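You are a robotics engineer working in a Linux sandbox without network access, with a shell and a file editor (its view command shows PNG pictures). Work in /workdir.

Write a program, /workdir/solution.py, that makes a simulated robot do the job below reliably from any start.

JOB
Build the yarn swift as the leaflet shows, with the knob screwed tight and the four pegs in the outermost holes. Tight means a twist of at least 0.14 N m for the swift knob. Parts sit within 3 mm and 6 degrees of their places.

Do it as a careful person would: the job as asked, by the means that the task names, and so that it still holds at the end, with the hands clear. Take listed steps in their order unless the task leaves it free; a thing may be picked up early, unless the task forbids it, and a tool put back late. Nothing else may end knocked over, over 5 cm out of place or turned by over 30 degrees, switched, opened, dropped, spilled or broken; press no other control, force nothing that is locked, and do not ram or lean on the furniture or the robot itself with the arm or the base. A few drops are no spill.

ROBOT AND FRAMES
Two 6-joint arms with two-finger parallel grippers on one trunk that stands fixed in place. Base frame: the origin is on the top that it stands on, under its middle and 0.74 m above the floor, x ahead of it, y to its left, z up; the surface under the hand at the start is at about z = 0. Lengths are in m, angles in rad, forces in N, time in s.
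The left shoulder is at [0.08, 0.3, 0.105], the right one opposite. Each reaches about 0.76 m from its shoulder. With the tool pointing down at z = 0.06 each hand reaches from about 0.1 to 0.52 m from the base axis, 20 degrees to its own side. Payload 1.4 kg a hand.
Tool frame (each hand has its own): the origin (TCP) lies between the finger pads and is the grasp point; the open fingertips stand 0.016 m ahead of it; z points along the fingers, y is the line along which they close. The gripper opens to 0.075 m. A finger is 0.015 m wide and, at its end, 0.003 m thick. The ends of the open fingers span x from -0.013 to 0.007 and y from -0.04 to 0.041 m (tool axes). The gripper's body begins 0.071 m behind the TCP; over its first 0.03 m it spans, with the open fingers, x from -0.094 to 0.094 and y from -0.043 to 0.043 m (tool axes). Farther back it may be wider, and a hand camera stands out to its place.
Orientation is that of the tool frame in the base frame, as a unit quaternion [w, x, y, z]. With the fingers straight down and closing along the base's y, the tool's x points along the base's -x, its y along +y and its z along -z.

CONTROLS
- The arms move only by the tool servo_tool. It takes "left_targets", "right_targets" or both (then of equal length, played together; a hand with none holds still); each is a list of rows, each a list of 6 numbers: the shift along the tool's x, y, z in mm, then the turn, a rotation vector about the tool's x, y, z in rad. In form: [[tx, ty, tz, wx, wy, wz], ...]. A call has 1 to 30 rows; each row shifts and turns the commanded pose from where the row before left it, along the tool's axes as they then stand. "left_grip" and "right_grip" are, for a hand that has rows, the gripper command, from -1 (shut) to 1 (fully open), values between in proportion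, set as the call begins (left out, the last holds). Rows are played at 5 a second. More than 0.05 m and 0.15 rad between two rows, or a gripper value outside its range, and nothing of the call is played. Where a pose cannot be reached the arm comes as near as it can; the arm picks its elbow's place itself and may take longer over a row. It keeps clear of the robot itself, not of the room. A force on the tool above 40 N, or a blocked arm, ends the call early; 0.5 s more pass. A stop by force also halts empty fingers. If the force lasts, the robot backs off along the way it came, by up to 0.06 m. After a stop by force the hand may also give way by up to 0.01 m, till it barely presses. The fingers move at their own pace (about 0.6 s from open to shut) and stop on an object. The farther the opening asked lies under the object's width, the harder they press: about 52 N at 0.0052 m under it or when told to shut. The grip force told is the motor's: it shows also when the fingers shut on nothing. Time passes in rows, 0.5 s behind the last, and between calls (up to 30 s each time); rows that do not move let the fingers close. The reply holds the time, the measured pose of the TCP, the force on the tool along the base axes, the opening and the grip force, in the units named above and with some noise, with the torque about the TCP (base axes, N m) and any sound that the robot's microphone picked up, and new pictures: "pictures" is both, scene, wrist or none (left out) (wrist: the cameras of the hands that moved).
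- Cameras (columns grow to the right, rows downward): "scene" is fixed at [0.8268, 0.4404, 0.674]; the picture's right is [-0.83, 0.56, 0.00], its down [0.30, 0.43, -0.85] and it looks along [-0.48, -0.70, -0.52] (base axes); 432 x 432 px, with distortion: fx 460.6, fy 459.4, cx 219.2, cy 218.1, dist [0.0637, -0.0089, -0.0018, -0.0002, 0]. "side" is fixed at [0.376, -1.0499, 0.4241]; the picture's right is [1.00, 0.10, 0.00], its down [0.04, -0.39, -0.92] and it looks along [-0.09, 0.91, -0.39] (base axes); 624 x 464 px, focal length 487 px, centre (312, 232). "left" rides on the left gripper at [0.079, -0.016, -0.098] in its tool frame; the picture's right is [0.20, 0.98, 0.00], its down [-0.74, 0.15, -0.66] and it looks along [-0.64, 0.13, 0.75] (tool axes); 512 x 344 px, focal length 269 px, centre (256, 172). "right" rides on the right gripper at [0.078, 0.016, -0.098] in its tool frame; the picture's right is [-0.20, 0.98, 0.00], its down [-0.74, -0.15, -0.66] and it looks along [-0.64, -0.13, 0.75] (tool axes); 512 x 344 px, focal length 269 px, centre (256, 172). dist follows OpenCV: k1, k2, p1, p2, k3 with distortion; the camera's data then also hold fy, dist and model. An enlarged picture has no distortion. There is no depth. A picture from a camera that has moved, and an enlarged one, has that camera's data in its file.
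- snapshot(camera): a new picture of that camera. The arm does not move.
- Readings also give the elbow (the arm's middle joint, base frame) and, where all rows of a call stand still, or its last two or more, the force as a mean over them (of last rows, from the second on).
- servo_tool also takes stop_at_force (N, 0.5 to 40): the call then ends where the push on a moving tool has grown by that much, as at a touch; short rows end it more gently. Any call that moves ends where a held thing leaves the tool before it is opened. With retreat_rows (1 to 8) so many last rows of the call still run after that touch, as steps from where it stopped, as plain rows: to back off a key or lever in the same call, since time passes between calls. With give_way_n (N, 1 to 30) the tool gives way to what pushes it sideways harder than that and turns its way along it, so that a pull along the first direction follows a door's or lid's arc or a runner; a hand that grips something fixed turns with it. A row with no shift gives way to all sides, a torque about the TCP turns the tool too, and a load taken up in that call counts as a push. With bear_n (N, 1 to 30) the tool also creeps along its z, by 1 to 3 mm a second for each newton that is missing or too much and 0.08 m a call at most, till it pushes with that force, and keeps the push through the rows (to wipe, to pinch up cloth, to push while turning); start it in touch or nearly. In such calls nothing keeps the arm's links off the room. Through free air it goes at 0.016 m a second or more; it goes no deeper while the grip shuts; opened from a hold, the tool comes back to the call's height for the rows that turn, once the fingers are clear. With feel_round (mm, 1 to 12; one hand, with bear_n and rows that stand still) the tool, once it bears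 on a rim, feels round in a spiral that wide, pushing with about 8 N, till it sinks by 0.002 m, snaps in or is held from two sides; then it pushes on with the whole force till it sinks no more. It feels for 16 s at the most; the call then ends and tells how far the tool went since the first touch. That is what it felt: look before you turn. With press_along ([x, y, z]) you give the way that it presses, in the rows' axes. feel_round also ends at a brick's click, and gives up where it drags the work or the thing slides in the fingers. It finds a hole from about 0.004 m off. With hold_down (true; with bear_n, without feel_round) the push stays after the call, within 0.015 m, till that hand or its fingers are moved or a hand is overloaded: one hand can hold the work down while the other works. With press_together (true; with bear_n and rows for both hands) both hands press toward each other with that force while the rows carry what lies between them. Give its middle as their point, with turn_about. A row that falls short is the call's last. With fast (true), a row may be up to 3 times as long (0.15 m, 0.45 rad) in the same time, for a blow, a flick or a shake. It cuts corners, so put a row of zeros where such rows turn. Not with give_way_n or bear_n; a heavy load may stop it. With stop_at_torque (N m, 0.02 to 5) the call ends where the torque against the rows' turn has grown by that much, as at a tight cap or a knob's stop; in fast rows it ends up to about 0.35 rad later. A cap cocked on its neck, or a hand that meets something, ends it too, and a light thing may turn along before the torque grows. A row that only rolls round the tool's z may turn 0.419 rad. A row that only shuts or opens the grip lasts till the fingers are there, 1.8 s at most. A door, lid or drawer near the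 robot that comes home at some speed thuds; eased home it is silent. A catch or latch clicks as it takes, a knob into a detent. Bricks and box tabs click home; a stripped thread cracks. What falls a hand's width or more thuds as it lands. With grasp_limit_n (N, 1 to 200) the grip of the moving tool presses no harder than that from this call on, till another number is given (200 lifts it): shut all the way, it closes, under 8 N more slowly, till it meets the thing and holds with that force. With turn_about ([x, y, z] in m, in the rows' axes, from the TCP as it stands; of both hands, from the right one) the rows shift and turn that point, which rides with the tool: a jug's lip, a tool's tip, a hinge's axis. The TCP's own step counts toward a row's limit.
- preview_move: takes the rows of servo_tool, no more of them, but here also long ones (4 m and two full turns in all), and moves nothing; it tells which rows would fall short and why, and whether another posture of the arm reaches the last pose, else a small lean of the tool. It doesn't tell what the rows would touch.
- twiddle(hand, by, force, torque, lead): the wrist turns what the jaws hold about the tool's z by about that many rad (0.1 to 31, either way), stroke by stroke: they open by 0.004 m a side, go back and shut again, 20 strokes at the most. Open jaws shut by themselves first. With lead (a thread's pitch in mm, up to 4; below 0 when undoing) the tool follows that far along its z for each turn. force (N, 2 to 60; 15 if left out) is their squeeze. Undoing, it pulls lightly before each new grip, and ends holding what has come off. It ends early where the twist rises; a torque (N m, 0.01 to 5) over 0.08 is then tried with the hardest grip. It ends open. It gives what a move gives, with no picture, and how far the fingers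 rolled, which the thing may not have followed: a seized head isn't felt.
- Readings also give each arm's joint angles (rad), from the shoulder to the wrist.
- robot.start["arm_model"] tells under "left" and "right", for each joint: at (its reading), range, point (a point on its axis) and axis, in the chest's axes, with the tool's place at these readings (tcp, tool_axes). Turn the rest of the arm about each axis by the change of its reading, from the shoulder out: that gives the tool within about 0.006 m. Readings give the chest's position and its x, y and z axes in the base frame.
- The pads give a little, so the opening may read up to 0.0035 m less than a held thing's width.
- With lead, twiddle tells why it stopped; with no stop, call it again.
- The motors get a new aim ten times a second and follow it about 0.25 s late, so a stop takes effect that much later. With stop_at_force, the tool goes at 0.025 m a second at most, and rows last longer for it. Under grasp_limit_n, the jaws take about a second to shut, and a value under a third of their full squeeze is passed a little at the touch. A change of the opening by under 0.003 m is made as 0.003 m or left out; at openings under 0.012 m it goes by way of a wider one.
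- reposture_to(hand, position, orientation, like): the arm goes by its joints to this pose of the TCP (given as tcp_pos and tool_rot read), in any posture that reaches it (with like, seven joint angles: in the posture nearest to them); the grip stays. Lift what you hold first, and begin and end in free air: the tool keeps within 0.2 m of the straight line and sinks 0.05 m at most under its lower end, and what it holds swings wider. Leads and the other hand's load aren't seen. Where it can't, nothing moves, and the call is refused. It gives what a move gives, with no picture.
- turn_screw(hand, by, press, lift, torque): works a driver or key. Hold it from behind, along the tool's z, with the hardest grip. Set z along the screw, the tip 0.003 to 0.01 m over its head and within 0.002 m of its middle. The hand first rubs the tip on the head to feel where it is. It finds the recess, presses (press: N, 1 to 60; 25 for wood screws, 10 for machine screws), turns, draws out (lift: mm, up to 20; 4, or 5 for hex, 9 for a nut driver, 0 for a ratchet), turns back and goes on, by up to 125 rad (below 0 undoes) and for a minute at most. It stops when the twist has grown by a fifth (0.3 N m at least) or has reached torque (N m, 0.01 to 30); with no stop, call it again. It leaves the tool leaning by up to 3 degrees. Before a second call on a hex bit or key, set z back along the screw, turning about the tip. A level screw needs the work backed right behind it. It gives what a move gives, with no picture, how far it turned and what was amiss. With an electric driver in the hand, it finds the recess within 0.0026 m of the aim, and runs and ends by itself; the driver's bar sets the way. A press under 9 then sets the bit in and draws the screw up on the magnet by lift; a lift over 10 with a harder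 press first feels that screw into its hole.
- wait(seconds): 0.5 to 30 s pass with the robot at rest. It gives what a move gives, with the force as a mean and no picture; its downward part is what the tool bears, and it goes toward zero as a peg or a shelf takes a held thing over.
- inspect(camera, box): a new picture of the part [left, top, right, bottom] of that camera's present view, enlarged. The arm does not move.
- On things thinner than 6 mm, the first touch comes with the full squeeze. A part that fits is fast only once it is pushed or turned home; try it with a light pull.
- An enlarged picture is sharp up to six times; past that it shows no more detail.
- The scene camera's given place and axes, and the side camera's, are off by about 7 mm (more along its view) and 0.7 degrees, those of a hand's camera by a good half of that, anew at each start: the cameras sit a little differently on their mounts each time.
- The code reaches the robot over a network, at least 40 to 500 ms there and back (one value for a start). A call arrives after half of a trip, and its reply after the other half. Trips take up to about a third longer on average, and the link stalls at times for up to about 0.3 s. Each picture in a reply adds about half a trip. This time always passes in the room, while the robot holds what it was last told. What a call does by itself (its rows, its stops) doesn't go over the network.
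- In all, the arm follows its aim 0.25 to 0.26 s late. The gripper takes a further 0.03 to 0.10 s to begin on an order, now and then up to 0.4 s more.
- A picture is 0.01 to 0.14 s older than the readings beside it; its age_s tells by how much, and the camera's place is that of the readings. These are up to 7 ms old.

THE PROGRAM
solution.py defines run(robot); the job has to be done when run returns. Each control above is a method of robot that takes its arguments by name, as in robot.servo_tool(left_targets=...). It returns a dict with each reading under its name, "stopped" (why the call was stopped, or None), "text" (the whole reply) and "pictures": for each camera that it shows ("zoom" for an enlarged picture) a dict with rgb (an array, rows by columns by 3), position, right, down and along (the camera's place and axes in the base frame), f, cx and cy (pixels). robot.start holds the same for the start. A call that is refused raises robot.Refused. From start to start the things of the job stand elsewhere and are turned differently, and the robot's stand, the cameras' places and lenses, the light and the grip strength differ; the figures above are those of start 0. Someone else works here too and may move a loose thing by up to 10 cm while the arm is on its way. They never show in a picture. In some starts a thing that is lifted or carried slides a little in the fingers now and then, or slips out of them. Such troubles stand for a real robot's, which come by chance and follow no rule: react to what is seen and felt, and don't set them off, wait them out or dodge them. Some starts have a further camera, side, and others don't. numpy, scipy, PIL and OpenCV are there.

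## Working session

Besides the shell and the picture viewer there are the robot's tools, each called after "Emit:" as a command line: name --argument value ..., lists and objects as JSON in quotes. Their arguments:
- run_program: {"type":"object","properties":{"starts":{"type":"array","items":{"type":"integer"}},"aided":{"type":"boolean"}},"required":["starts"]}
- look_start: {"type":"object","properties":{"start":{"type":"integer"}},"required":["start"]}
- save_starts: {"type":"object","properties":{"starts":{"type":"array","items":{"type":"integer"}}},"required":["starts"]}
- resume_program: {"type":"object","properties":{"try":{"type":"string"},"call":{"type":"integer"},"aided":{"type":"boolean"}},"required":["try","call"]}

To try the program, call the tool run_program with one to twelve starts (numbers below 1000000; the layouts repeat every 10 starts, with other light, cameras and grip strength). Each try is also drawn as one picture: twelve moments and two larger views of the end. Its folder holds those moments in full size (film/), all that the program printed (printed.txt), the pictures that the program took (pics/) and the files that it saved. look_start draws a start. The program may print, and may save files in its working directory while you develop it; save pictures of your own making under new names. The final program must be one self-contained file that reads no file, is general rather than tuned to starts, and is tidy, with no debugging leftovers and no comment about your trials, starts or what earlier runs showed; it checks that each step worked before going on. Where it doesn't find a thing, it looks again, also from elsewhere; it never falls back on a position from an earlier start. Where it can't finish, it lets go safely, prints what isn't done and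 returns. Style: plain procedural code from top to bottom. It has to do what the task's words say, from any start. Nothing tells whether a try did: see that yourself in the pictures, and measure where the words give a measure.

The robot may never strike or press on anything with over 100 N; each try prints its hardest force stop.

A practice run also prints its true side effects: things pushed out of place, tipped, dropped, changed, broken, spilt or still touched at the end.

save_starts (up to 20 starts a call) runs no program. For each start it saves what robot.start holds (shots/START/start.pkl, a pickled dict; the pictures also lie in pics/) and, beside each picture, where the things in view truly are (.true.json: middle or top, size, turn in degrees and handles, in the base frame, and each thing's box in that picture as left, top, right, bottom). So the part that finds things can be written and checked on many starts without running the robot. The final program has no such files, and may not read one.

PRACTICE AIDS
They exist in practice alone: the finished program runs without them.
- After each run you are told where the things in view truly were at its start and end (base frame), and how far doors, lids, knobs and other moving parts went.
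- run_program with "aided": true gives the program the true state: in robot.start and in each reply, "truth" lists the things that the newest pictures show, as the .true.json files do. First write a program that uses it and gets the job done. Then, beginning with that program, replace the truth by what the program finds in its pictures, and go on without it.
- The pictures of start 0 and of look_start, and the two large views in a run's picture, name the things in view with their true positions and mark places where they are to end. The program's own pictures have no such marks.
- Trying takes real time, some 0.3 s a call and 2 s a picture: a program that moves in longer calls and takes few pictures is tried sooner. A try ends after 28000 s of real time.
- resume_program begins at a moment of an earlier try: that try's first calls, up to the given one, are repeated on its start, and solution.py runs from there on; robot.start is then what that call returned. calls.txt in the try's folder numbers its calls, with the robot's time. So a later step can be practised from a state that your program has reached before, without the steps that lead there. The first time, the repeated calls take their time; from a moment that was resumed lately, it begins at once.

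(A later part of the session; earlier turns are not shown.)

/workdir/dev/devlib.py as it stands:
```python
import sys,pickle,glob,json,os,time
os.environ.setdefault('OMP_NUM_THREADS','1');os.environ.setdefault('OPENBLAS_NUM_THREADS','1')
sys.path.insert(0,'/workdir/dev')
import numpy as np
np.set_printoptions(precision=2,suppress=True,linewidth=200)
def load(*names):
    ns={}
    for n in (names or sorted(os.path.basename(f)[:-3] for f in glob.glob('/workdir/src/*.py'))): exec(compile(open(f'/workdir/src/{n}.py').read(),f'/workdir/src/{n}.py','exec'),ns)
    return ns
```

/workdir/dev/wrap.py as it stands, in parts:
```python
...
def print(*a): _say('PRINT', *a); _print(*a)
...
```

Emit:
run_program --starts '[100,101,102,103,104,105,106,107,108,109,111,114]'

```text
start 100: the program ran to its end; ended at 1029 s after 519 calls; force stops 0; side effects: none; picture: runs/039_start100/film.png
truly, at the start (base frame, m): swift foot middle [0.233, -0.35, 0.038], turned 90.0 degrees; cross foot middle [0.258, -0.59, 0.018], turned -180.0 degrees; nylon spacer middle [0.178, -0.515, 0.014], turned -90.0 degrees; swift arm middle [0.363, -0.335, 0.017], turned 90.0 degrees; swift arm middle [0.426, -0.335, 0.017], turned 90.0 degrees; yarn peg middle [0.388, -0.075, 0.056], turned -90.0 degrees; yarn peg middle [0.333, -0.075, 0.056], turned -90.0 degrees; yarn peg middle [0.278, -0.075, 0.056], turned -90.0 degrees; yarn peg middle [0.223, -0.075, 0.056], turned -90.0 degrees; swift knob middle [0.208, -0.175, 0.02], turned -90.0 degrees; swift parts board middle [0.288, -0.35, 0.013], turned 90.0 degrees
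truly, at the end (base frame, m): swift foot middle [0.231, -0.327, 0.038], turned 128.0 degrees; cross foot middle [0.231, -0.327, 0.018], turned -141.0 degrees; nylon spacer middle [0.23, -0.327, 0.034], turned -36.0 degrees; swift arm middle [0.231, -0.327, 0.049], turned 129.0 degrees; swift arm middle [0.231, -0.327, 0.049], turned 39.0 degrees; yarn peg middle [0.371, -0.214, 0.088], turned -112.0 degrees; yarn peg middle [0.118, -0.186, 0.088], turned -66.0 degrees; yarn peg middle [0.343, -0.467, 0.088], turned -171.0 degrees; yarn peg middle [0.091, -0.44, 0.088], turned 144.0 degrees; swift knob middle [0.231, -0.327, 0.071], turned -21.0 degrees; swift parts board middle [0.288, -0.35, 0.013], turned 90.0 degrees; yarn swift leaflet middle [-0.141, -0.308, 0.133], turned 95.0 degrees
the swift is built

start 101: the program ran to its end; ended at 979 s after 477 calls; force stops 0; side effects: none; picture: runs/039_start101/film.png
truly, at the start (base frame, m): swift foot middle [0.233, -0.35, 0.038], turned 90.0 degrees; cross foot middle [0.258, -0.59, 0.018], turned -180.0 degrees; nylon spacer middle [0.178, -0.515, 0.014], turned -90.0 degrees; swift arm middle [0.363, -0.335, 0.017], turned 90.0 degrees; swift arm middle [0.426, -0.335, 0.017], turned 90.0 degrees; yarn peg middle [0.388, -0.075, 0.056], turned -90.0 degrees; yarn peg middle [0.333, -0.075, 0.056], turned -90.0 degrees; yarn peg middle [0.278, -0.075, 0.056], turned -90.0 degrees; yarn peg middle [0.223, -0.075, 0.056], turned -90.0 degrees; swift knob middle [0.208, -0.175, 0.02], turned -90.0 degrees; swift parts board middle [0.288, -0.35, 0.013], turned 90.0 degrees
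truly, at the end (base frame, m): swift foot middle [0.23, -0.294, 0.038], turned 45.0 degrees; cross foot middle [0.23, -0.294, 0.018], turned 137.0 degrees; nylon spacer middle [0.229, -0.293, 0.034], turned -30.0 degrees; swift arm middle [0.229, -0.294, 0.049], turned 46.0 degrees; swift arm middle [0.229, -0.294, 0.049], turned 137.0 degrees; yarn peg middle [0.353, -0.163, 0.088], turned -104.0 degrees; yarn peg middle [0.097, -0.171, 0.088], turned -57.0 degrees; yarn peg middle [0.361, -0.417, 0.088], turned -163.0 degrees; yarn peg middle [0.105, -0.424, 0.088], turned 136.0 degrees; swift knob middle [0.23, -0.294, 0.071], turned -31.0 degrees; swift parts board middle [0.288, -0.35, 0.013], turned 90.0 degrees; yarn swift leaflet middle [-0.14, -0.317, 0.133], turned 96.0 degrees
the swift is built

start 102: the program ran to its end; ended at 1087 s after 519 calls; force stops 0; side effects: none; picture: runs/039_start102/film.png
truly, at the start (base frame, m): swift foot middle [0.233, -0.3, 0.038], turned 90.0 degrees; cross foot middle [0.258, -0.54, 0.018], turned -180.0 degrees; nylon spacer middle [0.178, -0.465, 0.014], turned -90.0 degrees; swift arm middle [0.363, -0.285, 0.017], turned 90.0 degrees; swift arm middle [0.426, -0.285, 0.017], turned 90.0 degrees; yarn peg middle [0.388, -0.025, 0.056], turned -90.0 degrees; yarn peg middle [0.333, -0.025, 0.056], turned -90.0 degrees; yarn peg middle [0.278, -0.025, 0.056], turned -90.0 degrees; yarn peg middle [0.223, -0.025, 0.056], turned -90.0 degrees; swift knob middle [0.208, -0.125, 0.02], turned -90.0 degrees; swift parts board middle [0.288, -0.3, 0.013], turned 90.0 degrees
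truly, at the end (base frame, m): swift foot middle [0.228, -0.304, 0.038], turned 40.0 degrees; cross foot middle [0.228, -0.304, 0.018], turned 131.0 degrees; nylon spacer middle [0.228, -0.304, 0.034], turned -35.0 degrees; swift arm middle [0.228, -0.304, 0.049], turned 40.0 degrees; swift arm middle [0.228, -0.304, 0.049], turned 130.0 degrees; yarn peg middle [0.365, -0.188, 0.088], turned -110.0 degrees; yarn peg middle [0.111, -0.166, 0.088], turned -65.0 degrees; yarn peg middle [0.344, -0.441, 0.088], turned -170.0 degrees; yarn peg middle [0.09, -0.419, 0.088], turned 128.0 degrees; swift knob middle [0.228, -0.304, 0.071], turned -34.0 degrees; swift parts board middle [0.288, -0.3, 0.013], turned 90.0 degrees; yarn swift leaflet middle [-0.143, -0.288, 0.133], turned 98.0 degrees
the cross foot is not where it was
the swift is built

start 103: the program ran to its end; ended at 1051 s after 529 calls; force stops 0; side effects: none; picture: runs/039_start103/film.png
truly, at the start (base frame, m): swift foot middle [0.233, -0.35, 0.038], turned 90.0 degrees; cross foot middle [0.258, -0.59, 0.018], turned 180.0 degrees; nylon spacer middle [0.178, -0.515, 0.014], turned -90.0 degrees; swift arm middle [0.363, -0.335, 0.017], turned 90.0 degrees; swift arm middle [0.426, -0.335, 0.017], turned 90.0 degrees; yarn peg middle [0.388, -0.075, 0.056], turned -90.0 degrees; yarn peg middle [0.333, -0.075, 0.056], turned -90.0 degrees; yarn peg middle [0.278, -0.075, 0.056], turned -90.0 degrees; yarn peg middle [0.223, -0.075, 0.056], turned -90.0 degrees; swift knob middle [0.208, -0.175, 0.02], turned -90.0 degrees; swift parts board middle [0.288, -0.35, 0.013], turned 90.0 degrees
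truly, at the end (base frame, m): swift foot middle [0.229, -0.325, 0.038], turned 129.0 degrees; cross foot middle [0.229, -0.324, 0.018], turned -141.0 degrees; nylon spacer middle [0.229, -0.325, 0.034], turned -35.0 degrees; swift arm middle [0.229, -0.325, 0.049], turned 130.0 degrees; swift arm middle [0.229, -0.325, 0.049], turned 40.0 degrees; yarn peg middle [0.366, -0.208, 0.088], turned -110.0 degrees; yarn peg middle [0.112, -0.188, 0.088], turned -65.0 degrees; yarn peg middle [0.346, -0.461, 0.088], turned -169.0 degrees; yarn peg middle [0.093, -0.441, 0.088], turned 145.0 degrees; swift knob middle [0.229, -0.325, 0.071], turned -36.0 degrees; swift parts board middle [0.288, -0.35, 0.013], turned 90.0 degrees; yarn swift leaflet middle [-0.143, -0.297, 0.133], turned 96.0 degrees
the swift is built

start 104: the program ran to its end; ended at 1001 s after 502 calls; force stops 0; side effects: none; picture: runs/039_start104/film.png
truly, at the start (base frame, m): swift foot middle [0.233, -0.3, 0.038], turned 90.0 degrees; cross foot middle [0.258, -0.54, 0.018], turned -180.0 degrees; nylon spacer middle [0.178, -0.465, 0.014], turned -90.0 degrees; swift arm middle [0.363, -0.285, 0.017], turned 90.0 degrees; swift arm middle [0.426, -0.285, 0.017], turned 90.0 degrees; yarn peg middle [0.388, -0.025, 0.056], turned -90.0 degrees; yarn peg middle [0.333, -0.025, 0.056], turned -90.0 degrees; yarn peg middle [0.278, -0.025, 0.056], turned -90.0 degrees; yarn peg middle [0.223, -0.025, 0.056], turned -90.0 degrees; swift knob middle [0.208, -0.125, 0.02], turned -90.0 degrees; swift parts board middle [0.288, -0.3, 0.013], turned 90.0 degrees
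truly, at the end (base frame, m): swift foot middle [0.227, -0.302, 0.038], turned 41.0 degrees; cross foot middle [0.227, -0.302, 0.018], turned 132.0 degrees; nylon spacer middle [0.226, -0.302, 0.034], turned -57.0 degrees; swift arm middle [0.226, -0.302, 0.049], turned 42.0 degrees; swift arm middle [0.226, -0.302, 0.049], turned 131.0 degrees; yarn peg middle [0.36, -0.182, 0.088], turned -109.0 degrees; yarn peg middle [0.109, -0.166, 0.088], turned -65.0 degrees; yarn peg middle [0.343, -0.439, 0.088], turned -169.0 degrees; yarn peg middle [0.092, -0.423, 0.088], turned 147.0 degrees; swift knob middle [0.227, -0.302, 0.071], turned -34.0 degrees; swift parts board middle [0.288, -0.3, 0.013], turned 90.0 degrees; yarn swift leaflet middle [-0.139, -0.277, 0.133], turned 91.0 degrees
the swift is built

start 105: the program ran to its end; ended at 1044 s after 508 calls; force stops 0; side effects: none; picture: runs/039_start105/film.png
truly, at the start (base frame, m): swift foot middle [0.233, -0.3, 0.038], turned 90.0 degrees; cross foot middle [0.258, -0.54, 0.018], turned 180.0 degrees; nylon spacer middle [0.178, -0.465, 0.014], turned -90.0 degrees; swift arm middle [0.363, -0.285, 0.017], turned 90.0 degrees; swift arm middle [0.426, -0.285, 0.017], turned 90.0 degrees; yarn peg middle [0.388, -0.025, 0.056], turned -90.0 degrees; yarn peg middle [0.333, -0.025, 0.056], turned -90.0 degrees; yarn peg middle [0.278, -0.025, 0.056], turned -90.0 degrees; yarn peg middle [0.223, -0.025, 0.056], turned -90.0 degrees; swift knob middle [0.208, -0.125, 0.02], turned -90.0 degrees; swift parts board middle [0.288, -0.3, 0.013], turned 90.0 degrees
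truly, at the end (base frame, m): swift foot middle [0.229, -0.307, 0.038], turned 132.0 degrees; cross foot middle [0.229, -0.307, 0.018], turned -137.0 degrees; nylon spacer middle [0.228, -0.307, 0.034], turned -31.0 degrees; swift arm middle [0.228, -0.307, 0.049], turned 133.0 degrees; swift arm middle [0.228, -0.307, 0.049], turned 44.0 degrees; yarn peg middle [0.358, -0.182, 0.088], turned -106.0 degrees; yarn peg middle [0.105, -0.176, 0.088], turned -61.0 degrees; yarn peg middle [0.351, -0.439, 0.088], turned -167.0 degrees; yarn peg middle [0.098, -0.431, 0.088], turned 149.0 degrees; swift knob middle [0.229, -0.307, 0.071], turned -18.0 degrees; swift parts board middle [0.288, -0.3, 0.013], turned 90.0 degrees; yarn swift leaflet middle [-0.142, -0.312, 0.133], turned 91.0 degrees
the swift is built

start 106: the program ran to its end; ended at 1107 s after 536 calls; force stops 0; side effects: none; picture: runs/039_start106/film.png
truly, at the start (base frame, m): swift foot middle [0.233, -0.35, 0.038], turned 90.0 degrees; cross foot middle [0.258, -0.59, 0.018], turned -180.0 degrees; nylon spacer middle [0.178, -0.515, 0.014], turned -90.0 degrees; swift arm middle [0.363, -0.335, 0.017], turned 90.0 degrees; swift arm middle [0.426, -0.335, 0.017], turned 90.0 degrees; yarn peg middle [0.388, -0.075, 0.056], turned -90.0 degrees; yarn peg middle [0.333, -0.075, 0.056], turned -90.0 degrees; yarn peg middle [0.278, -0.075, 0.056], turned -90.0 degrees; yarn peg middle [0.223, -0.075, 0.056], turned -90.0 degrees; swift knob middle [0.208, -0.175, 0.02], turned -90.0 degrees; swift parts board middle [0.288, -0.35, 0.013], turned 90.0 degrees
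truly, at the end (base frame, m): swift foot middle [0.23, -0.325, 0.038], turned 128.0 degrees; cross foot middle [0.23, -0.325, 0.018], turned -140.0 degrees; nylon spacer middle [0.23, -0.325, 0.034], turned -35.0 degrees; swift arm middle [0.231, -0.325, 0.049], turned 127.0 degrees; swift arm middle [0.231, -0.325, 0.049], turned 38.0 degrees; yarn peg middle [0.372, -0.214, 0.088], turned -112.0 degrees; yarn peg middle [0.123, -0.181, 0.088], turned -68.0 degrees; yarn peg middle [0.339, -0.469, 0.088], turned -159.0 degrees; yarn peg middle [0.09, -0.436, 0.088], turned 143.0 degrees; swift knob middle [0.23, -0.325, 0.071], turned -23.0 degrees; swift parts board middle [0.288, -0.35, 0.013], turned 90.0 degrees; yarn swift leaflet middle [-0.141, -0.301, 0.133], turned 92.0 degrees
the swift is built

start 107: the program ran to its end; ended at 964 s after 485 calls; force stops 0; side effects: none; picture: runs/039_start107/film.png
truly, at the start (base frame, m): swift foot middle [0.233, -0.3, 0.038], turned 90.0 degrees; cross foot middle [0.258, -0.54, 0.018], turned 180.0 degrees; nylon spacer middle [0.178, -0.465, 0.014], turned -90.0 degrees; swift arm middle [0.363, -0.285, 0.017], turned 90.0 degrees; swift arm middle [0.426, -0.285, 0.017], turned 90.0 degrees; yarn peg middle [0.388, -0.025, 0.056], turned -90.0 degrees; yarn peg middle [0.333, -0.025, 0.056], turned -90.0 degrees; yarn peg middle [0.278, -0.025, 0.056], turned -90.0 degrees; yarn peg middle [0.223, -0.025, 0.056], turned -90.0 degrees; swift knob middle [0.208, -0.125, 0.02], turned -90.0 degrees; swift parts board middle [0.288, -0.3, 0.013], turned 90.0 degrees
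truly, at the end (base frame, m): swift foot middle [0.23, -0.287, 0.038], turned 46.0 degrees; cross foot middle [0.23, -0.287, 0.018], turned 137.0 degrees; nylon spacer middle [0.23, -0.287, 0.034], turned -42.0 degrees; swift arm middle [0.23, -0.287, 0.049], turned 48.0 degrees; swift arm middle [0.229, -0.287, 0.049], turned 138.0 degrees; yarn peg middle [0.351, -0.154, 0.088], turned -102.0 degrees; yarn peg middle [0.096, -0.167, 0.088], turned -57.0 degrees; yarn peg middle [0.363, -0.408, 0.088], turned -162.0 degrees; yarn peg middle [0.109, -0.421, 0.088], turned 138.0 degrees; swift knob middle [0.23, -0.287, 0.071], turned -28.0 degrees; swift parts board middle [0.288, -0.3, 0.013], turned 90.0 degrees; yarn swift leaflet middle [-0.137, -0.278, 0.133], turned 82.0 degrees
the swift is built

start 108: the program ran to its end; ended at 1101 s after 482 calls; force stops 0; side effects: none; picture: runs/039_start108/film.png
truly, at the start (base frame, m): swift foot middle [0.233, -0.3, 0.038], turned 90.0 degrees; cross foot middle [0.258, -0.54, 0.018], turned -180.0 degrees; nylon spacer middle [0.178, -0.465, 0.014], turned -90.0 degrees; swift arm middle [0.363, -0.285, 0.017], turned 90.0 degrees; swift arm middle [0.426, -0.285, 0.017], turned 90.0 degrees; yarn peg middle [0.388, -0.025, 0.056], turned -90.0 degrees; yarn peg middle [0.333, -0.025, 0.056], turned -90.0 degrees; yarn peg middle [0.278, -0.025, 0.056], turned -90.0 degrees; yarn peg middle [0.223, -0.025, 0.056], turned -90.0 degrees; swift knob middle [0.208, -0.125, 0.02], turned -90.0 degrees; swift parts board middle [0.288, -0.3, 0.013], turned 90.0 degrees
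truly, at the end (base frame, m): swift foot middle [0.228, -0.302, 0.038], turned 42.0 degrees; cross foot middle [0.228, -0.302, 0.018], turned 133.0 degrees; nylon spacer middle [0.228, -0.302, 0.034], turned -33.0 degrees; swift arm middle [0.228, -0.302, 0.049], turned 43.0 degrees; swift arm middle [0.228, -0.302, 0.049], turned 133.0 degrees; yarn peg middle [0.36, -0.18, 0.088], turned -107.0 degrees; yarn peg middle [0.105, -0.17, 0.088], turned -62.0 degrees; yarn peg middle [0.35, -0.434, 0.088], turned -173.0 degrees; yarn peg middle [0.095, -0.424, 0.088], turned 133.0 degrees; swift knob middle [0.228, -0.302, 0.071], turned -33.0 degrees; swift parts board middle [0.288, -0.3, 0.013], turned 90.0 degrees; yarn swift leaflet middle [-0.14, -0.32, 0.133], turned 96.0 degrees
the swift is built

start 109: the program ran to its end; ended at 827 s after 325 calls; force stops 0; side effects: none; picture: runs/039_start109/film.png
truly, at the start (base frame, m): swift foot middle [0.233, -0.35, 0.038], turned 90.0 degrees; cross foot middle [0.258, -0.59, 0.018], turned -180.0 degrees; nylon spacer middle [0.178, -0.515, 0.014], turned -90.0 degrees; swift arm middle [0.363, -0.335, 0.017], turned 90.0 degrees; swift arm middle [0.426, -0.335, 0.017], turned 90.0 degrees; yarn peg middle [0.388, -0.075, 0.056], turned -90.0 degrees; yarn peg middle [0.333, -0.075, 0.056], turned -90.0 degrees; yarn peg middle [0.278, -0.075, 0.056], turned -90.0 degrees; yarn peg middle [0.223, -0.075, 0.056], turned -90.0 degrees; swift knob middle [0.208, -0.175, 0.02], turned -90.0 degrees; swift parts board middle [0.288, -0.35, 0.013], turned 90.0 degrees
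truly, at the end (base frame, m): swift foot middle [0.235, -0.32, 0.038], turned 130.0 degrees; cross foot middle [0.236, -0.32, 0.018], turned -140.0 degrees; nylon spacer middle [0.236, -0.32, 0.034], turned -36.0 degrees; swift arm middle [0.296, -0.339, 0.038], turned 121.0 degrees; swift arm middle [0.426, -0.335, 0.017], turned 90.0 degrees; yarn peg middle [0.388, -0.075, 0.056], turned -90.0 degrees; yarn peg middle [0.333, -0.075, 0.056], turned -90.0 degrees; yarn peg middle [0.278, -0.075, 0.056], turned -90.0 degrees; yarn peg middle [0.223, -0.075, 0.056], turned -90.0 degrees; swift knob middle [0.208, -0.175, 0.02], turned -90.0 degrees; swift parts board middle [0.288, -0.35, 0.013], turned 90.0 degrees; yarn swift leaflet middle [-0.139, -0.279, 0.133], turned 88.0 degrees
the move was stopped: stopped in row 6 (right hand): the held thing left the tool; the commanded pose is now the measured one
the move was stopped: stopped in row 19 (right hand): the held thing left the tool; the commanded pose is now the measured one
the lower arm is not to be seen
the lower arm is not to be seen
the lower arm is not to be seen
the lower arm is not to be seen
the lower arm is not to be seen
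the lower arm is not to be seen
not done: the lower arm is not on the swift; the upper arm is not on the swift; the knob is not on the swift; the peg 1 is not on the swift; the peg 2 is not on the swift; the peg 3 is not on the swift; the peg 4 is not on the swift; the knob is not tight

start 111: the program ran to its end; ended at 1158 s after 551 calls; force stops 0; side effects: none; picture: runs/039_start111/film.png
truly, at the start (base frame, m): swift foot middle [0.233, -0.35, 0.038], turned 90.0 degrees; cross foot middle [0.258, -0.59, 0.018], turned -180.0 degrees; nylon spacer middle [0.178, -0.515, 0.014], turned -90.0 degrees; swift arm middle [0.363, -0.335, 0.017], turned 90.0 degrees; swift arm middle [0.426, -0.335, 0.017], turned 90.0 degrees; yarn peg middle [0.388, -0.075, 0.056], turned -90.0 degrees; yarn peg middle [0.333, -0.075, 0.056], turned -90.0 degrees; yarn peg middle [0.278, -0.075, 0.056], turned -90.0 degrees; yarn peg middle [0.223, -0.075, 0.056], turned -90.0 degrees; swift knob middle [0.208, -0.175, 0.02], turned -90.0 degrees; swift parts board middle [0.288, -0.35, 0.013], turned 90.0 degrees
truly, at the end (base frame, m): swift foot middle [0.231, -0.29, 0.038], turned 48.0 degrees; cross foot middle [0.231, -0.29, 0.018], turned 139.0 degrees; nylon spacer middle [0.231, -0.29, 0.034], turned -42.0 degrees; swift arm middle [0.231, -0.29, 0.049], turned 49.0 degrees; swift arm middle [0.231, -0.29, 0.049], turned 139.0 degrees; yarn peg middle [0.349, -0.154, 0.088], turned -101.0 degrees; yarn peg middle [0.095, -0.172, 0.088], turned -57.0 degrees; yarn peg middle [0.367, -0.407, 0.088], turned -161.0 degrees; yarn peg middle [0.113, -0.425, 0.088], turned 139.0 degrees; swift knob middle [0.231, -0.29, 0.071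], turned -13.0 degrees; swift parts board middle [0.288, -0.35, 0.013], turned 90.0 degrees; yarn swift leaflet middle [-0.14, -0.317, 0.133], turned 96.0 degrees
the spacer is not where it was
a peg is not to be seen
the swift is built

start 114: the program ran to its end; ended at 1203 s after 547 calls; force stops 0; side effects: none; picture: runs/039_start114/film.png
truly, at the start (base frame, m): swift foot middle [0.233, -0.3, 0.038], turned 90.0 degrees; cross foot middle [0.258, -0.54, 0.018], turned -180.0 degrees; nylon spacer middle [0.178, -0.465, 0.014], turned -90.0 degrees; swift arm middle [0.363, -0.285, 0.017], turned 90.0 degrees; swift arm middle [0.426, -0.285, 0.017], turned 90.0 degrees; yarn peg middle [0.388, -0.025, 0.056], turned -90.0 degrees; yarn peg middle [0.333, -0.025, 0.056], turned -90.0 degrees; yarn peg middle [0.278, -0.025, 0.056], turned -90.0 degrees; yarn peg middle [0.223, -0.025, 0.056], turned -90.0 degrees; swift knob middle [0.208, -0.125, 0.02], turned -90.0 degrees; swift parts board middle [0.288, -0.3, 0.013], turned 90.0 degrees
truly, at the end (base frame, m): swift foot middle [0.228, -0.29, 0.038], turned 44.0 degrees; cross foot middle [0.228, -0.29, 0.018], turned 134.0 degrees; nylon spacer middle [0.228, -0.29, 0.034], turned -30.0 degrees; swift arm middle [0.228, -0.29, 0.049], turned 46.0 degrees; swift arm middle [0.229, -0.29, 0.049], turned 137.0 degrees; yarn peg middle [0.354, -0.161, 0.088], turned -104.0 degrees; yarn peg middle [0.098, -0.166, 0.088], turned -59.0 degrees; yarn peg middle [0.359, -0.414, 0.088], turned -164.0 degrees; yarn peg middle [0.103, -0.419, 0.088], turned 152.0 degrees; swift knob middle [0.228, -0.29, 0.071], turned -32.0 degrees; swift parts board middle [0.288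, -0.3, 0.013], turned 90.0 degrees; yarn swift leaflet middle [-0.139, -0.277, 0.133], turned 91.0 degrees
the swift is built
```

```bash
cd /workdir && grep -n -v "^      weigh" runs/039_start109/log.txt | sed -n '/lower arm/,$p' | cut -c1-220 | head -60
```

```text
17:SURVEYED 12s [('board', None), ('lower arm', None), ('upper arm', None), ('foot', None), ('cross foot', None), ('rack', None), ('knob', None), ('spacer', None), ('peg 1', 'rack'), ('peg 2', 'rack'), ('peg 3', 'rack'),
18:#0 c29 reach_round<take<pick [None] w56.0 F[1. 1. 2.] g[ -3.79   0.81 -36.97  -0.68   1.04   0.1 ]  
19:#1 c31 reach_round<take<pick [None] w56.0 F[-0. -2.  2.] g[  1.32  -0.33 -19.43   0.02   0.25   0.14]  
20:#2 c34 take<pick<set_foot [None] w35.7 F[-1.  2.  4.] g[ 0.27  0.02 -0.82 -0.1  -0.17 -0.01]  
21:#3 c36 take<pick<set_foot [foot] w35.7 F[ 1.  0. -4.] g[ 0.2   0.01 -0.85 -0.13 -0.03  0.02]  
22:#4 c38 carry_to<set_down<set_foot [foot] w35.7 F[-3. -0. -2.] [ 5.53  0.2  16.42  0.59  0.04 -0.03]  
23:#5 c41 set_down<set_foot<build [foot] w35.7 F[-0. -0.  3.]   
24:#6 c44 let_go<set_down<set_foot [None] w49.8 F[ 0.  1. -2.]   
25:#7 c48 reach_round<take<pick [None] w55.8 F[-1.  1.  2.] g[  1.09  -3.37 -34.29  -0.69  -0.73   0.22]  
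26:#8 c51 reach_round<take<pick [None] w55.8 F[-1. -0.  2.] g[ -0.4   -0.45 -18.11   0.    -0.32   0.18]  
27:#9 c55 take<pick<thread_on [None] w35.5 F[ 0. -1.  4.] g[-0.82  0.02  0.02 -0.06 -0.17 -0.28]  
28:#10 c57 take<pick<thread_on [cross foot] w35.5 F[-1. -0. -2.] g[-0.96 -0.01  0.18 -0.06 -0.22 -0.3 ]  
29:#11 c59 carry_to<thread_on<build [cross foot] w35.5 F[ 3. -1.  1.] [ 1.82  1.59 72.29  0.33 -2.88 -0.01]  
30:#12 c61 push_in<thread_on<build [cross foot] w35.5 F[ 0. -2.  1.] [ 0.55 -0.46 49.5   0.11 -0.47 -0.2 ]  {'cross foot': (90, 0.55)}
31:#13 c63 aim_at<dip_into<push_in [cross foot] w35.5 F[ 3. -0.  0.] [ 1.24 -0.77 52.35 -0.46 -1.48 -0.1 ]  
32:#14 c65 aim_at<dip_into<push_in [cross foot] w35.5 F[-0. -2.  1.] [ 0.08 -0.01 51.47 -0.13 -0.86 -0.14]  {'cross foot': (90, 0.57)}
33:#15 c67 dip_into<push_in<thread_on [cross foot] w35.5 F[-0. -1. -0.] [-1.12  0.79 47.37  0.7   0.37 -0.08]  
34:#16 c69 lower<thread_on<build [cross foot] w35.5 F[ 0. -2.  2.] [-0.08  0.64 39.28  0.14 -0.11  0.13] try0 
35:#17 c71 lower<thread_on<build [cross foot] w35.5 F[ 0. -1.  1.] [ 0.01  0.57 30.09  0.01 -0.05 -0.09] try0 
36:#18 c73 lower<thread_on<build [cross foot] w35.5 F[-1.  1.  2.] [-0.25  0.29 22.35 -0.09 -0.13 -0.16] try0 
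37:#19 c75 lower<thread_on<build [cross foot] w35.5 F[-0.  0.  1.] [ 0.07  0.23 15.09 -0.14 -0.23 -0.2 ] try0 
38:#20 c77 lower<thread_on<build [cross foot] w35.5 F[-0.  1.  2.] [-0.3   0.28  8.12 -0.14 -0.21 -0.13] try0 
39:#21 c79 lower<thread_on<build [cross foot] w35.5 F[ 0. -0.  2.] [-0.73  0.1   1.24 -0.18 -0.37 -0.05] try0 {'cross foot': (74, 0.53)}
40:#22 c82 let_go<thread_on<build [None] w49.5 F[ 0.  0. -2.]   
41:#23 c87 reach_round<take<pick [None] w63.5 F[1. 0. 1.] g[ -0.39  -1.74 -25.    -1.12   0.05   0.67]  
42:#24 c89 reach_round<take<pick [None] w63.5 F[-1. -0.  2.] g[ -1.58   0.86 -11.47  -0.26  -0.12  -0.05]  
43:#25 c94 take<pick<thread_on [None] w42.3 F[-2.  2.  0.] g[-0.9  -0.08  0.11  0.36 -0.24  0.1 ]  
44:#26 c96 take<pick<thread_on [spacer] w42.3 F[ 0. -0. -3.] g[-1.12 -0.04  0.45  0.39  0.14  0.09]  
45:#27 c99 carry_to<thread_on<build [spacer] w42.3 F[ 4. -1.  1.] [ 3.03  0.37 55.74  0.4   0.51 -0.14]  {'board': (16, 0.39), 'spacer': (137, 0.6)}
46:#28 c101 push_in<thread_on<build [spacer] w42.3 F[4. 0. 1.] [ 0.86 -0.16 44.4   0.02  0.22  0.09]  {'board': (10, 0.34)}
47:#29 c103 dip_into<push_in<thread_on [spacer] w42.3 F[-0. -0.  1.] [-0.65 -0.15 35.98  0.61  2.97  0.4 ]  {'board': (11, 0.53), 'spacer': (137, 0.59)}
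48:#30 c105 lower<thread_on<build [spacer] w42.3 F[4. 1. 2.] [-0.32 -0.13 35.56 -0.07  0.05  0.25] try0 {'board': (11, 0.53)}
49:#31 c107 lower<thread_on<build [spacer] w42.3 F[ 0. -0.  2.] [ 0.11 -0.1  28.02  0.08  0.4  -0.25] try0 {'rack': (22, 0.36), 'spacer': (108, 0.55)}
50:#32 c109 lower<thread_on<build [spacer] w42.3 F[ 4. -1.  1.] [ 0.09 -0.22 20.05 -0.03  0.03 -0.08] try0 {'spacer': (113, 0.54)}
51:#33 c111 lower<thread_on<build [spacer] w42.3 F[-0. -1.  3.] [ 0.13 -0.2  12.08  0.02  0.24  0.2 ] try0 {'spacer': (112, 0.58)}
52:#34 c113 lower<thread_on<build [spacer] w42.3 F[ 0. -1.  2.] [ 0.21  0.37  3.97  0.05 -0.99 -0.01] try0 
53:#35 c115 lower<thread_on<build [spacer] w42.3 F[-1. -1.  4.] [ 0.13  0.54  0.13  0.   -0.28  0.2 ] try0 {'cross foot': (22, 0.2)}
54:#36 c118 let_go<thread_on<build [None] w56.3 F[-0. -1. -2.]   {'cross foot': (20, 0.18), 'rack': (18, 0.42)}
55:#37 c123 reach_round<take<pick [None] w50.3 F[-0.  0.  2.] g[ -4.24   1.77 -35.49   0.02   0.77   0.21]  {'cross foot': (22, 0.11), 'spacer': (37, 0.53)}
56:#38 c125 reach_round<take<pick [None] w50.3 F[ 1. -1.  1.] g[  0.44  -0.81 -18.68   0.02   0.42   0.31]  {'cross foot': (24, 0.12), 'spacer': (17, 0.15)}
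57:#39 c128 take<pick<thread_on [None] w29.5 F[0. 0. 5.] g[ 0.6   0.02 -0.29 -0.17 -0.08 -0.32]  
58:   STOP servo_tool stopped in row 6 (right hand): the held thing left the tool; the commanded pose is now the measured one
59:PRINT the move was stopped: stopped in row 6 (right hand): the held thing left the tool; the commanded pose is now the measured one
60:SURVEY c 155 bias [ -0. -12.  19.  10.   2. -24.]
74:SURVEYED 9s [('board', None), ('foot', None), ('cross foot', 'foot'), ('spacer', 'foot'), ('lower arm', None), ('upper arm', None), ('rack', None), ('knob', None), ('peg 1', 'rack'), ('peg 2', 'rack'), ('peg 3', 'rack
75:#40 c159 reach_round<take<pick [None] w50.0 F[-4.  2. -1.] g[ -1.98   0.   -36.45  -0.45   0.64  -0.12]  {'cross foot': (22, 0.1), 'spacer': (48, 0.4)}
76:#41 c161 reach_round<take<pick [None] w50.0 F[-2. -0.  3.] g[ -1.05   0.14 -20.57  -0.31   0.17  -0.1 ]  
77:#42 c164 take<pick<thread_on [None] w29.5 F[-2. -1.  5.] g[-0.1   0.01 -0.56 -0.15  0.08 -0.03]  
78:#43 c166 take<pick<thread_on [lower arm] w29.5 F[ 0. -1. -4.] g[-0.22 -0.05 -0.33 -0.2   0.03 -0.02]  
79:   STOP servo_tool stopped in row 19 (right hand): the held thing left the tool; the commanded pose is now the measured one
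80:PRINT the move was stopped: stopped in row 19 (right hand): the held thing left the tool; the commanded pose is now the measured one
81:SURVEY c 193 bias [ -1. -20.  22.  14.   1. -28.]
101:SURVEYED 12s [('board', None), ('foot', None), ('cross foot', 'foot'), ('spacer', 'foot'), ('upper arm', None), ('rack', None), ('peg 1', 'rack'), ('peg 2', 'rack'), ('peg 3', 'rack'), ('peg 4', 'rack')] askew 
102:PRINT the lower arm is not to be seen
103:SURVEY c 219 bias [  2. -11.  18.  10.   5. -18.]
129:SURVEYED 15s [('board', None), ('foot', None), ('cross foot', 'foot'), ('spacer', 'foot'), ('upper arm', None), ('rack', None)] askew 
130:PRINT the lower arm is not to be seen
131:SURVEY c 245 bias [ -1. -18.  26.   7.   4. -26.]
158:SURVEYED 17s [('board', None), ('foot', None), ('cross foot', 'foot'), ('spacer', 'foot'), ('upper arm', None), ('rack', None)] askew 
159:PRINT the lower arm is not to be seen
```

View /workdir/runs/039_start109/film.png

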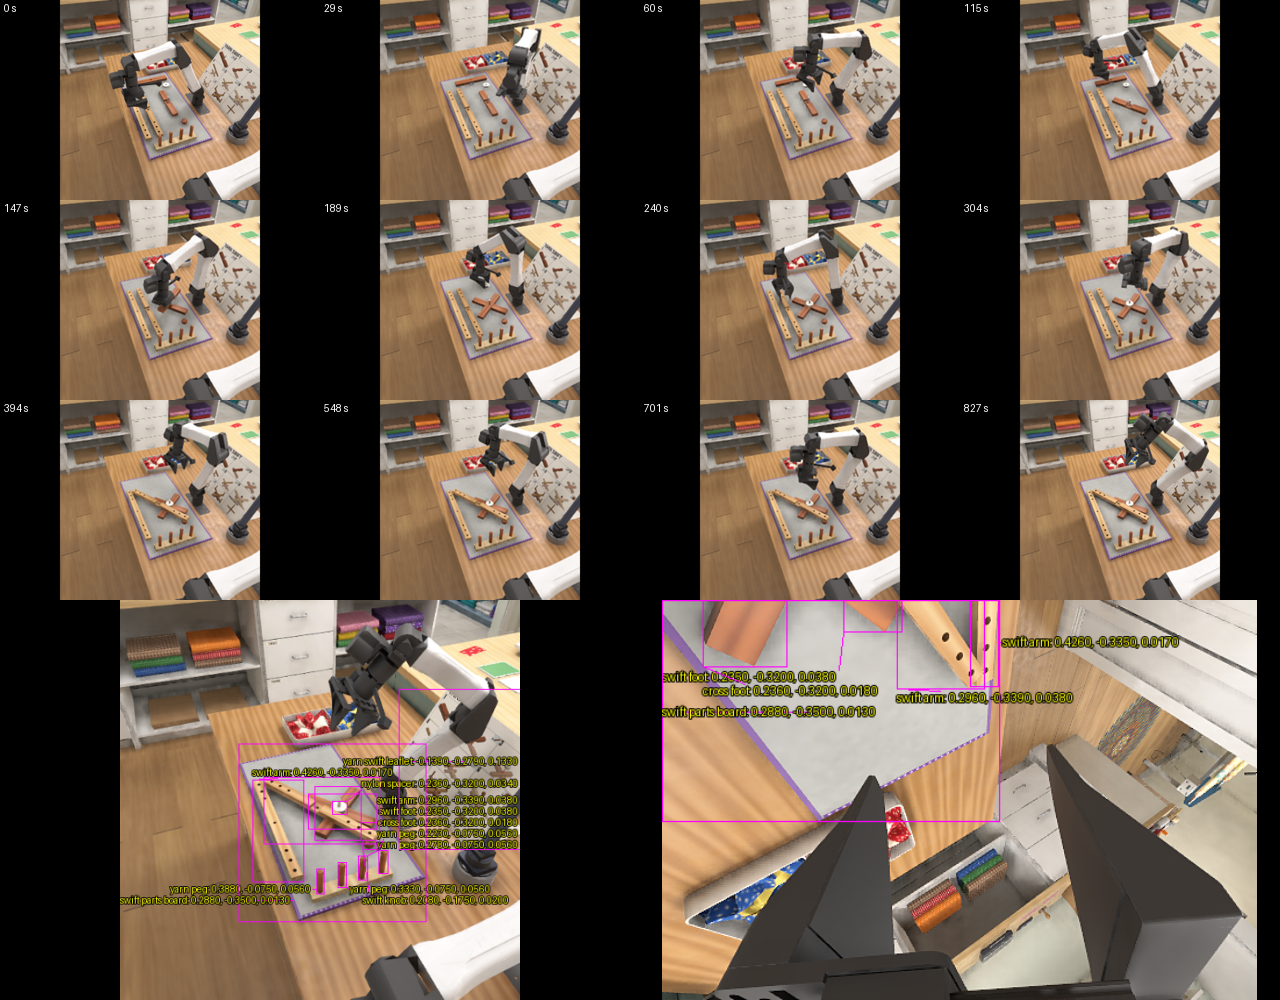

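```bash
cd /workdir && grep -l "left the tool" runs/*/log.txt; grep -c "" runs/*/log.txt | wc -l; grep -h "not in the fingers" runs/*/log.txt | sort | uniq -c; python - <<'E'
import pickle, numpy as np
import sys; sys.path.insert(0,'dev')
from ov import *
st, LOG, calls = pickle.load(open('runs/039_start109/log.pkl','rb'))
for i in list(range(125,132))+list(range(162,170)):
    n,k,r=calls[i]
    print(i+1,n,len(k.get('right_targets',[])),k.get('right_grip'),k.get('grasp_limit_n'),r['clock'],r['right_tcp_pos'],r['right_width'],r['right_grip_force'],r['right_ft_force'],r['stopped'])
print(calls[128][2]['text']); print(calls[166][2]['text'])
print([ (i,c[2]['right_grip_force']) for i,c in enumerate(calls[:120]) if c[1].get('right_grip')==-1])
E
grep -v "^      weigh" runs/039_start111/log.txt | grep -n -A6 -B3 "PRINT a peg" | cut -c1-300; grep "weigh peg\|SURVEY" runs/039_start111/log.txt | cut -c1-250
```

```text
runs/008_start1/log.txt
runs/009_start0/log.txt
runs/028_start0/log.txt
runs/030_start1/log.txt
runs/030_start14/log.txt
runs/032_start1/log.txt
runs/039_start109/log.txt
85
126 servo_tool 7 None None 248.2 [0.3636, -0.3688, 0.0258] 0.0503 0.0 [-0.7, -0.9, 1.6] None
127 servo_tool 3 -1.0 None 250.2 [0.364, -0.3689, 0.0258] 0.0295 60.3 [0.2, -0.4, 4.4] None
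128 servo_tool 1 None None 251.0 [0.364, -0.3689, 0.0258] 0.0295 59.6 [0.4, 0.1, 4.8] None
129 servo_tool 7 None None 252.7 [0.3622, -0.3694, 0.0465] 0.0 43.3 [-1.1, -0.2, -2.5] stopped in row 6 (right hand): the held thing left the tool; the commanded pose is now the measured one
130 servo_tool 3 -0.6266666666666667 None 254.1 [0.3621, -0.3697, 0.0461] 0.014 0.1 [-0.3, -0.9, -0.3] None
131 servo_tool 17 None None 258.1 [0.3594, -0.3681, 0.1592] 0.014 0.0 [-4.7, 0.7, -2.6] None
132 servo_tool 3 1.0 None 260.1 [0.3596, -0.3682, 0.1594] 0.075 0.1 [-0.3, 0.1, 0.3] None
163 servo_tool 3 -1.0 None 341.6 [0.3635, -0.3715, 0.026] 0.0295 59.8 [-0.6, -1.5, 3.7] None
164 servo_tool 1 None None 342.4 [0.3635, -0.3715, 0.0261] 0.0295 59.7 [-1.6, -1.3, 4.8] None
165 servo_tool 7 None None 344.5 [0.3609, -0.3721, 0.0417] 0.0295 59.2 [0.0, -1.4, -4.3] None
166 servo_tool 1 None None 345.4 [0.361, -0.3721, 0.0418] 0.0295 59.9 [0.0, -1.1, -4.4] None
167 servo_tool 25 None None 350.6 [0.2728, -0.3525, 0.1044] 0.0 46.0 [-0.3, 0.3, -0.4] stopped in row 19 (right hand): the held thing left the tool; the commanded pose is now the measured one
168 servo_tool 3 -0.6266666666666667 None 352.0 [0.2728, -0.3525, 0.1044] 0.014 0.0 [0.8, 0.5, 0.8] None
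169 servo_tool 11 None None 354.8 [0.2698, -0.351, 0.1615] 0.014 0.0 [-3.0, 1.9, -3.2] None
170 servo_tool 3 1.0 None 356.8 [0.2701, -0.3507, 0.1616] 0.0745 0.0 [1.1, 0.1, -0.1] None
clock: 252.7
left_tcp_pos: [0.3976, 0.2948, 0.1157]
left_tool_rot: [-0.005, -0.003, 1.0, -0.006]
left_ft_force: [-1.5, -0.4, -0.3]
left_mean force: [-0.18, -0.04, -0.03]
left_torque: [-0.02, -0.02, -0.02]
left_width: 0.075
left_grip_force: 0.1
left_joint angles: [0.007, 0.44, 0.0, 1.326, 1.388, 1.559, 0.014]
left_elbow: [0.192, 0.299, 0.344]
right_tcp_pos: [0.3622, -0.3694, 0.0465]
right_tool_rot: [0.01, 0.713, 0.701, -0.01]
right_ft_force: [-1.1, -0.2, -2.5]
right_mean force: [0.03, -0.39, -2.27]
right_torque: [0.0, -0.05, -0.01]
right_width: 0.0
right_grip_force: 43.3
right_joint angles: [-0.346, 0.225, 0.0, 1.885, 1.023, 1.597, 1.241]
right_elbow: [0.134, -0.327, 0.362]
right joints allow a turn about the tool's z of: [0.698, -3.491]
chest position: [-0.0001, -0.0002, 0.1048]
chest axes: [[1.0, 0.0, 0.0], [0.0, 1.0, 0.0], [0.0, 0.0, 1.0]]
stopped in row 6 (right hand): the held thing left the tool; the commanded pose is now the measured one
clock: 350.6
left_tcp_pos: [0.3976, 0.2948, 0.1157]
left_tool_rot: [-0.005, -0.003, 1.0, -0.006]
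left_ft_force: [-0.4, 0.2, 0.7]
left_torque: [0.01, -0.01, -0.02]
left_width: 0.075
left_grip_force: 0.0
left_joint angles: [0.007, 0.44, 0.0, 1.326, 1.388, 1.559, 0.014]
left_elbow: [0.192, 0.299, 0.344]
right_tcp_pos: [0.2728, -0.3525, 0.1044]
right_tool_rot: [0.006, 0.459, 0.888, 0.002]
right_ft_force: [-0.3, 0.3, -0.4]
right_torque: [0.0, -0.03, 0.04]
right_width: 0.0
right_grip_force: 46.0
right_joint angles: [-0.358, -0.079, 0.0, 1.981, 1.225, 1.567, 0.597]
right_elbow: [0.06, -0.3, 0.368]
right joints allow a turn about the tool's z of: [1.396, -2.793]
chest position: [-0.0001, -0.0002, 0.1048]
chest axes: [[1.0, 0.0, 0.0], [0.0, 1.0, 0.0], [0.0, 0.0, 1.0]]
stopped in row 19 (right hand): the held thing left the tool; the commanded pose is now the measured one
[(32, 59.8), (53, 60.1), (92, 59.7)]
174-#155 c498 let_go<set_peg<build [None] w28.8 F[ 1.  1. -2.]   
175-SURVEY c 524 bias [  0. -10.  19.  78. -17. -32.]
176-SURVEYED 16s [('board', None), ('foot', None), ('cross foot', 'foot'), ('spacer', 'foot'), ('lower arm', 'foot'), ('upper arm', 'lower arm'), ('knob', 'foot'), ('rack', None), ('peg 1', 'lower arm'), ('peg 2', 'lower arm'), ('peg 3', 'upper arm')] askew 0.7474799328790704
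177:PRINT a peg is not to be seen
178-SURVEY c 550 bias [  1. -10.  18.  77. -17. -28.]
179-SURVEYED 10s [('board', None), ('foot', None), ('cross foot', 'foot'), ('spacer', 'foot'), ('lower arm', 'foot'), ('upper arm', 'lower arm'), ('knob', 'foot'), ('rack', None), ('peg 1', 'lower arm'), ('peg 2', 'lower arm'), ('peg 3', 'upper arm'), ('peg 4', 'upper arm')] askew 0.9031526485451714
180-PRINT the swift is built
SURVEY c 25 bias [  1.  -9.  23.  70. -16. -33.]
      weigh peg 1 as peg: 94% 442 at [-83.   0.   2.] 0.0
      weigh peg 2 as peg: 95% 507 at [-28.  -0.   2.] 0.0
      weigh peg 3 as peg: 94% 499 at [27.  0.  2.] 0.0
      weigh peg 4 as peg: 94% 482 at [82. -0.  2.] 0.0
SURVEYED 13s [('board', None), ('lower arm', None), ('upper arm', None), ('foot', None), ('cross foot', None), ('rack', None), ('knob', None), ('spacer', None), ('peg 1', 'rack'), ('peg 2', 'rack'), ('peg 3', 'rack'), ('peg 4', 'rack')] askew 
SURVEY c 116 bias [ -0.  -9.  24.  70. -20. -37.]
      weigh peg 1 as peg: 92% 439 at [-83.  -0.   2.] 0.0
      weigh peg 2 as peg: 95% 468 at [-27.  -0.   2.] -0.0
      weigh peg 3 as peg: 94% 495 at [27.  0.  2.] 0.0
      weigh peg 4 as peg: 95% 529 at [83. -0.  2.] 0.0
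SURVEYED 11s [('board', None), ('foot', None), ('cross foot', 'foot'), ('lower arm', None), ('upper arm', None), ('rack', None), ('knob', None), ('spacer', None), ('peg 1', 'rack'), ('peg 2', 'rack'), ('peg 3', 'rack'), ('peg 4', 'rack')] askew 
SURVEY c 524 bias [  0. -10.  19.  78. -17. -32.]
      weigh peg 1 as peg: 93% 611 at [-180.   -0.    2.] 0.0
      weigh peg 2 as peg: 94% 556 at [180.  -0.   2.] 0.0
      weigh peg 3 as peg: 0% 0 at [-180.    0.    2.] 0.0
      weigh peg 3 as peg: 95% 647 at [180.  -0.   2.] 0.0
      weigh peg 4 as peg: 8% -379 at [-83.  -0.   2.] -0.0
      weigh peg 4 as peg: 4% -372 at [-28.  -0.   2.] -0.0
      weigh peg 4 as peg: 3% -264 at [28. -0.  2.] 0.0
      weigh peg 4 as peg: 4% -246 at [82. -0.  2.] 0.0
      weigh peg 4 as peg: 0% 0 at [-180.    0.   10.] 0.0
      weigh peg 4 as peg: 8% -374 at [-82.   0.  10.] -0.0
      weigh peg 4 as peg: 8% -327 at [-27.   0.  10.] -0.0
      weigh peg 4 as peg: 11% -216 at [27.  0.  9.] 0.0
      weigh peg 4 as peg: 6% -224 at [83.  0. 10.] -0.0
SURVEYED 16s [('board', None), ('foot', None), ('cross foot', 'foot'), ('spacer', 'foot'), ('lower arm', 'foot'), ('upper arm', 'lower arm'), ('knob', 'foot'), ('rack', None), ('peg 1', 'lower arm'), ('peg 2', 'lower arm'), ('peg 3', 'upper arm')] as
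SURVEY c 550 bias [  1. -10.  18.  77. -17. -28.]
      weigh peg 1 as peg: 95% 454 at [-180.   -0.    2.] 0.0
      weigh peg 2 as peg: 96% 621 at [180.  -0.   2.] -0.0
      weigh peg 3 as peg: 88% 202 at [-180.    0.    2.] -0.0
      weigh peg 4 as peg: 96% 619 at [180.  -0.   2.] 0.0
SURVEYED 10s [('board', None), ('foot', None), ('cross foot', 'foot'), ('spacer', 'foot'), ('lower arm', 'foot'), ('upper arm', 'lower arm'), ('knob', 'foot'), ('rack', None), ('peg 1', 'lower arm'), ('peg 2', 'lower arm'), ('peg 3', 'upper arm'), ('
```

```bash
cd /workdir && for r in 008_start1 009_start0 028_start0 030_start1 030_start14 032_start1; do echo == $r; grep -v "^      weigh" runs/$r/log.txt | grep -B2 "STOP.*left the tool" | cut -c1-200 | head -12; done; cat dev/t33.py; ls runs | wc -l; ls runs | tr '\n' ' '
```

```text
== 008_start1
   TEXT servo_tool ['the right upper arm leant on something, up to 14 N']
#47 c166 carry_to<thread_on [upper arm] w41.8 F[ 5. 12.  2.] [ 51.35  23.2   41.02   3.39 -10.65 -18.4 ] {'lower arm': (55, np.float64(0.03)), 'upper arm': (74, np.float64(0.02)), 'rack': (14, np.floa
   STOP servo_tool stopped in row 5 (right hand): the held thing left the tool; the commanded pose is now the measured one
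== 009_start0
   TEXT servo_tool ['the right upper arm leant on something, up to 13 N', 'stops so far: 1, the hardest at 40 N']
#55 c207 carry_to<thread_on [upper arm] w41.7 F[ 4. 11.  2.] [ 50.68  20.61  40.32   3.4  -12.42 -15.96] {'upper arm': (61, np.float64(0.03))}
   STOP servo_tool stopped in row 5 (right hand): the held thing left the tool; the commanded pose is now the measured one
== 028_start0
#9 c47 pick<thread_on<build [None] w35.6 F[ 1.  0. -0.] g[ 0.69  0.19 -0.53  0.34  0.36 -0.13]  
#10 c49 pick<thread_on<build [cross foot] w35.4 F[ 1.  1. -0.] g[  1.24  -0.63 -14.71   0.21   2.83   0.36]  {'cross foot': (80, 0.37)}
   STOP servo_tool stopped in row 1 (right hand): the held thing left the tool; the commanded pose is now the measured one
== 030_start1
#17 c87 pick<thread_on<build [None] w35.7 F[-3.  1.  2.] g[ 0.55 -0.12  0.19 -0.27 -0.13  0.04]  
#18 c89 pick<thread_on<build [cross foot] w35.7 F[-1. -0. -3.] g[ 0.38 -0.16  0.35 -0.25 -0.22  0.01]  
   STOP servo_tool stopped in row 7 (right hand): the held thing left the tool; the commanded pose is now the measured one
--
#21 c117 pick<thread_on<build [None] w35.7 F[ 2. -1.  4.] g[-0.12 -0.04 -0.48  0.13  0.01 -0.07]  
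#22 c119 pick<thread_on<build [cross foot] w35.7 F[ 0. -1. -3.] g[-0.37 -0.14 -0.15  0.11 -0.2  -0.11]  
   STOP servo_tool stopped in row 7 (right hand): the held thing left the tool; the commanded pose is now the measured one
--
#49 c268 pick<thread_on<build [None] w35.7 F[0. 1. 4.] g[ 0.07 -0.05 -0.05 -0.   -0.07  0.23]  
#50 c270 pick<thread_on<build [cross foot] w35.7 F[ 1. -1. -4.] g[-0.08 -0.1   0.12  0.01 -0.2   0.22]  
   STOP servo_tool stopped in row 6 (right hand): the held thing left the tool; the commanded pose is now the measured one
== 030_start14
#41 c119 reach_round<pick<thread_on [None] w49.8 F[ 0. -1.  2.] g[ -0.74   0.23 -18.3   -0.15  -0.18  -0.13]  
#42 c122 pick<thread_on<build [None] w29.5 F[-1.  0.  3.] g[ 0.45  0.03 -1.14  0.26  0.14 -0.04]  
   STOP servo_tool stopped in row 6 (right hand): the held thing left the tool; the commanded pose is now the measured one
== 032_start1
#48 c138 pick<thread_on<build [None] w29.6 F[-1.  1.  3.] g[ 0.79 -0.09 -0.43  0.03  0.03  0.01]  {'cross foot': (25, 0.07)}
#49 c140 pick<thread_on<build [lower arm] w29.6 F[-1.  1. -4.] g[ 0.65 -0.22 -0.08  0.   -0.23  0.05]  {'cross foot': (22, 0.08)}
   STOP servo_tool stopped in row 7 (right hand): the held thing left the tool; the commanded pose is now the measured one
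import sys, pickle, glob, numpy as np
sys.path.insert(0,'/workdir/dev')
from ov import *
seen=set()
for d in sorted(glob.glob('runs/'+sys.argv[1]+'*')):
    try:
        if 'is not where it was' not in open(d+'/log.txt').read(): continue
        st,LOG,calls=pickle.load(open(d+'/log.pkl','rb'))
    except Exception as e: continue
    last={}
    for i,(n,k,r) in enumerate(calls):
        for t in r.get('truth') or []:
            nm=t['name']; p=np.array(t['centre'])
            if 'peg' in nm or 'arm' in nm or 'wall' in nm: continue
            if nm in last and np.linalg.norm((p-last[nm][0])[:2])>0.02 and abs(p[2]-last[nm][0][2])<0.001 and np.linalg.norm(np.array(r['right_tcp_pos'])[:2]-p[:2])>0.045 and r['right_width']>0.04:
                key=(d.split('start')[1],nm)
                if key not in seen: print(d,i,nm,last[nm][0],p,round(np.linalg.norm(p-last[nm][0]),3),last[nm][1],t.get('yaw'), r['clock'])
                seen.add(key)
            last[nm]=(p,t.get('yaw'))
109
002_start2 003_start0 004_start0 005_start0 005_start2 005_start3 005_start8 006_start0 006_start11 006_start14 006_start17 006_start3 006_start8 007_start1 007_start13 007_start15 007_start17 007_start19 007_start2 007_start3 007_start5 007_start6 007_start9 008_start1 009_start0 010_start0 011_start0 012_start0 013_start0 014_start0 015_start0 016_start0 017_start0 018_start0 019_start0 020_start0 021_start0 022_start0 023_start0 024_start0 025_start0 026_start0 027_start0 027_start2 028_start0 028_start2 029_start0 029_start2 029_start4 029_start7 030_start1 030_start10 030_start11 030_start12 030_start13 030_start14 030_start15 030_start3 030_start5 030_start6 030_start8 030_start9 031_start12 032_start1 032_start12 032_start14 032_start16 033_start1 033_start14 034_start17 034_start18 034_start19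 034_start20 034_start21 034_start22 034_start23 034_start24 034_start25 034_start26 034_start27 034_start28 035_start17 035_start19 036_start17 036_start19 037_start20 037_start25 037_start27 037_start29 037_start30 037_start31 037_start32 037_start33 038_start1 038_start14 038_start20 038_start25 039_start100 039_start101 039_start102 039_start103 039_start104 039_start105 039_start106 039_start107 039_start108 039_start109 039_start111 039_start114 
```

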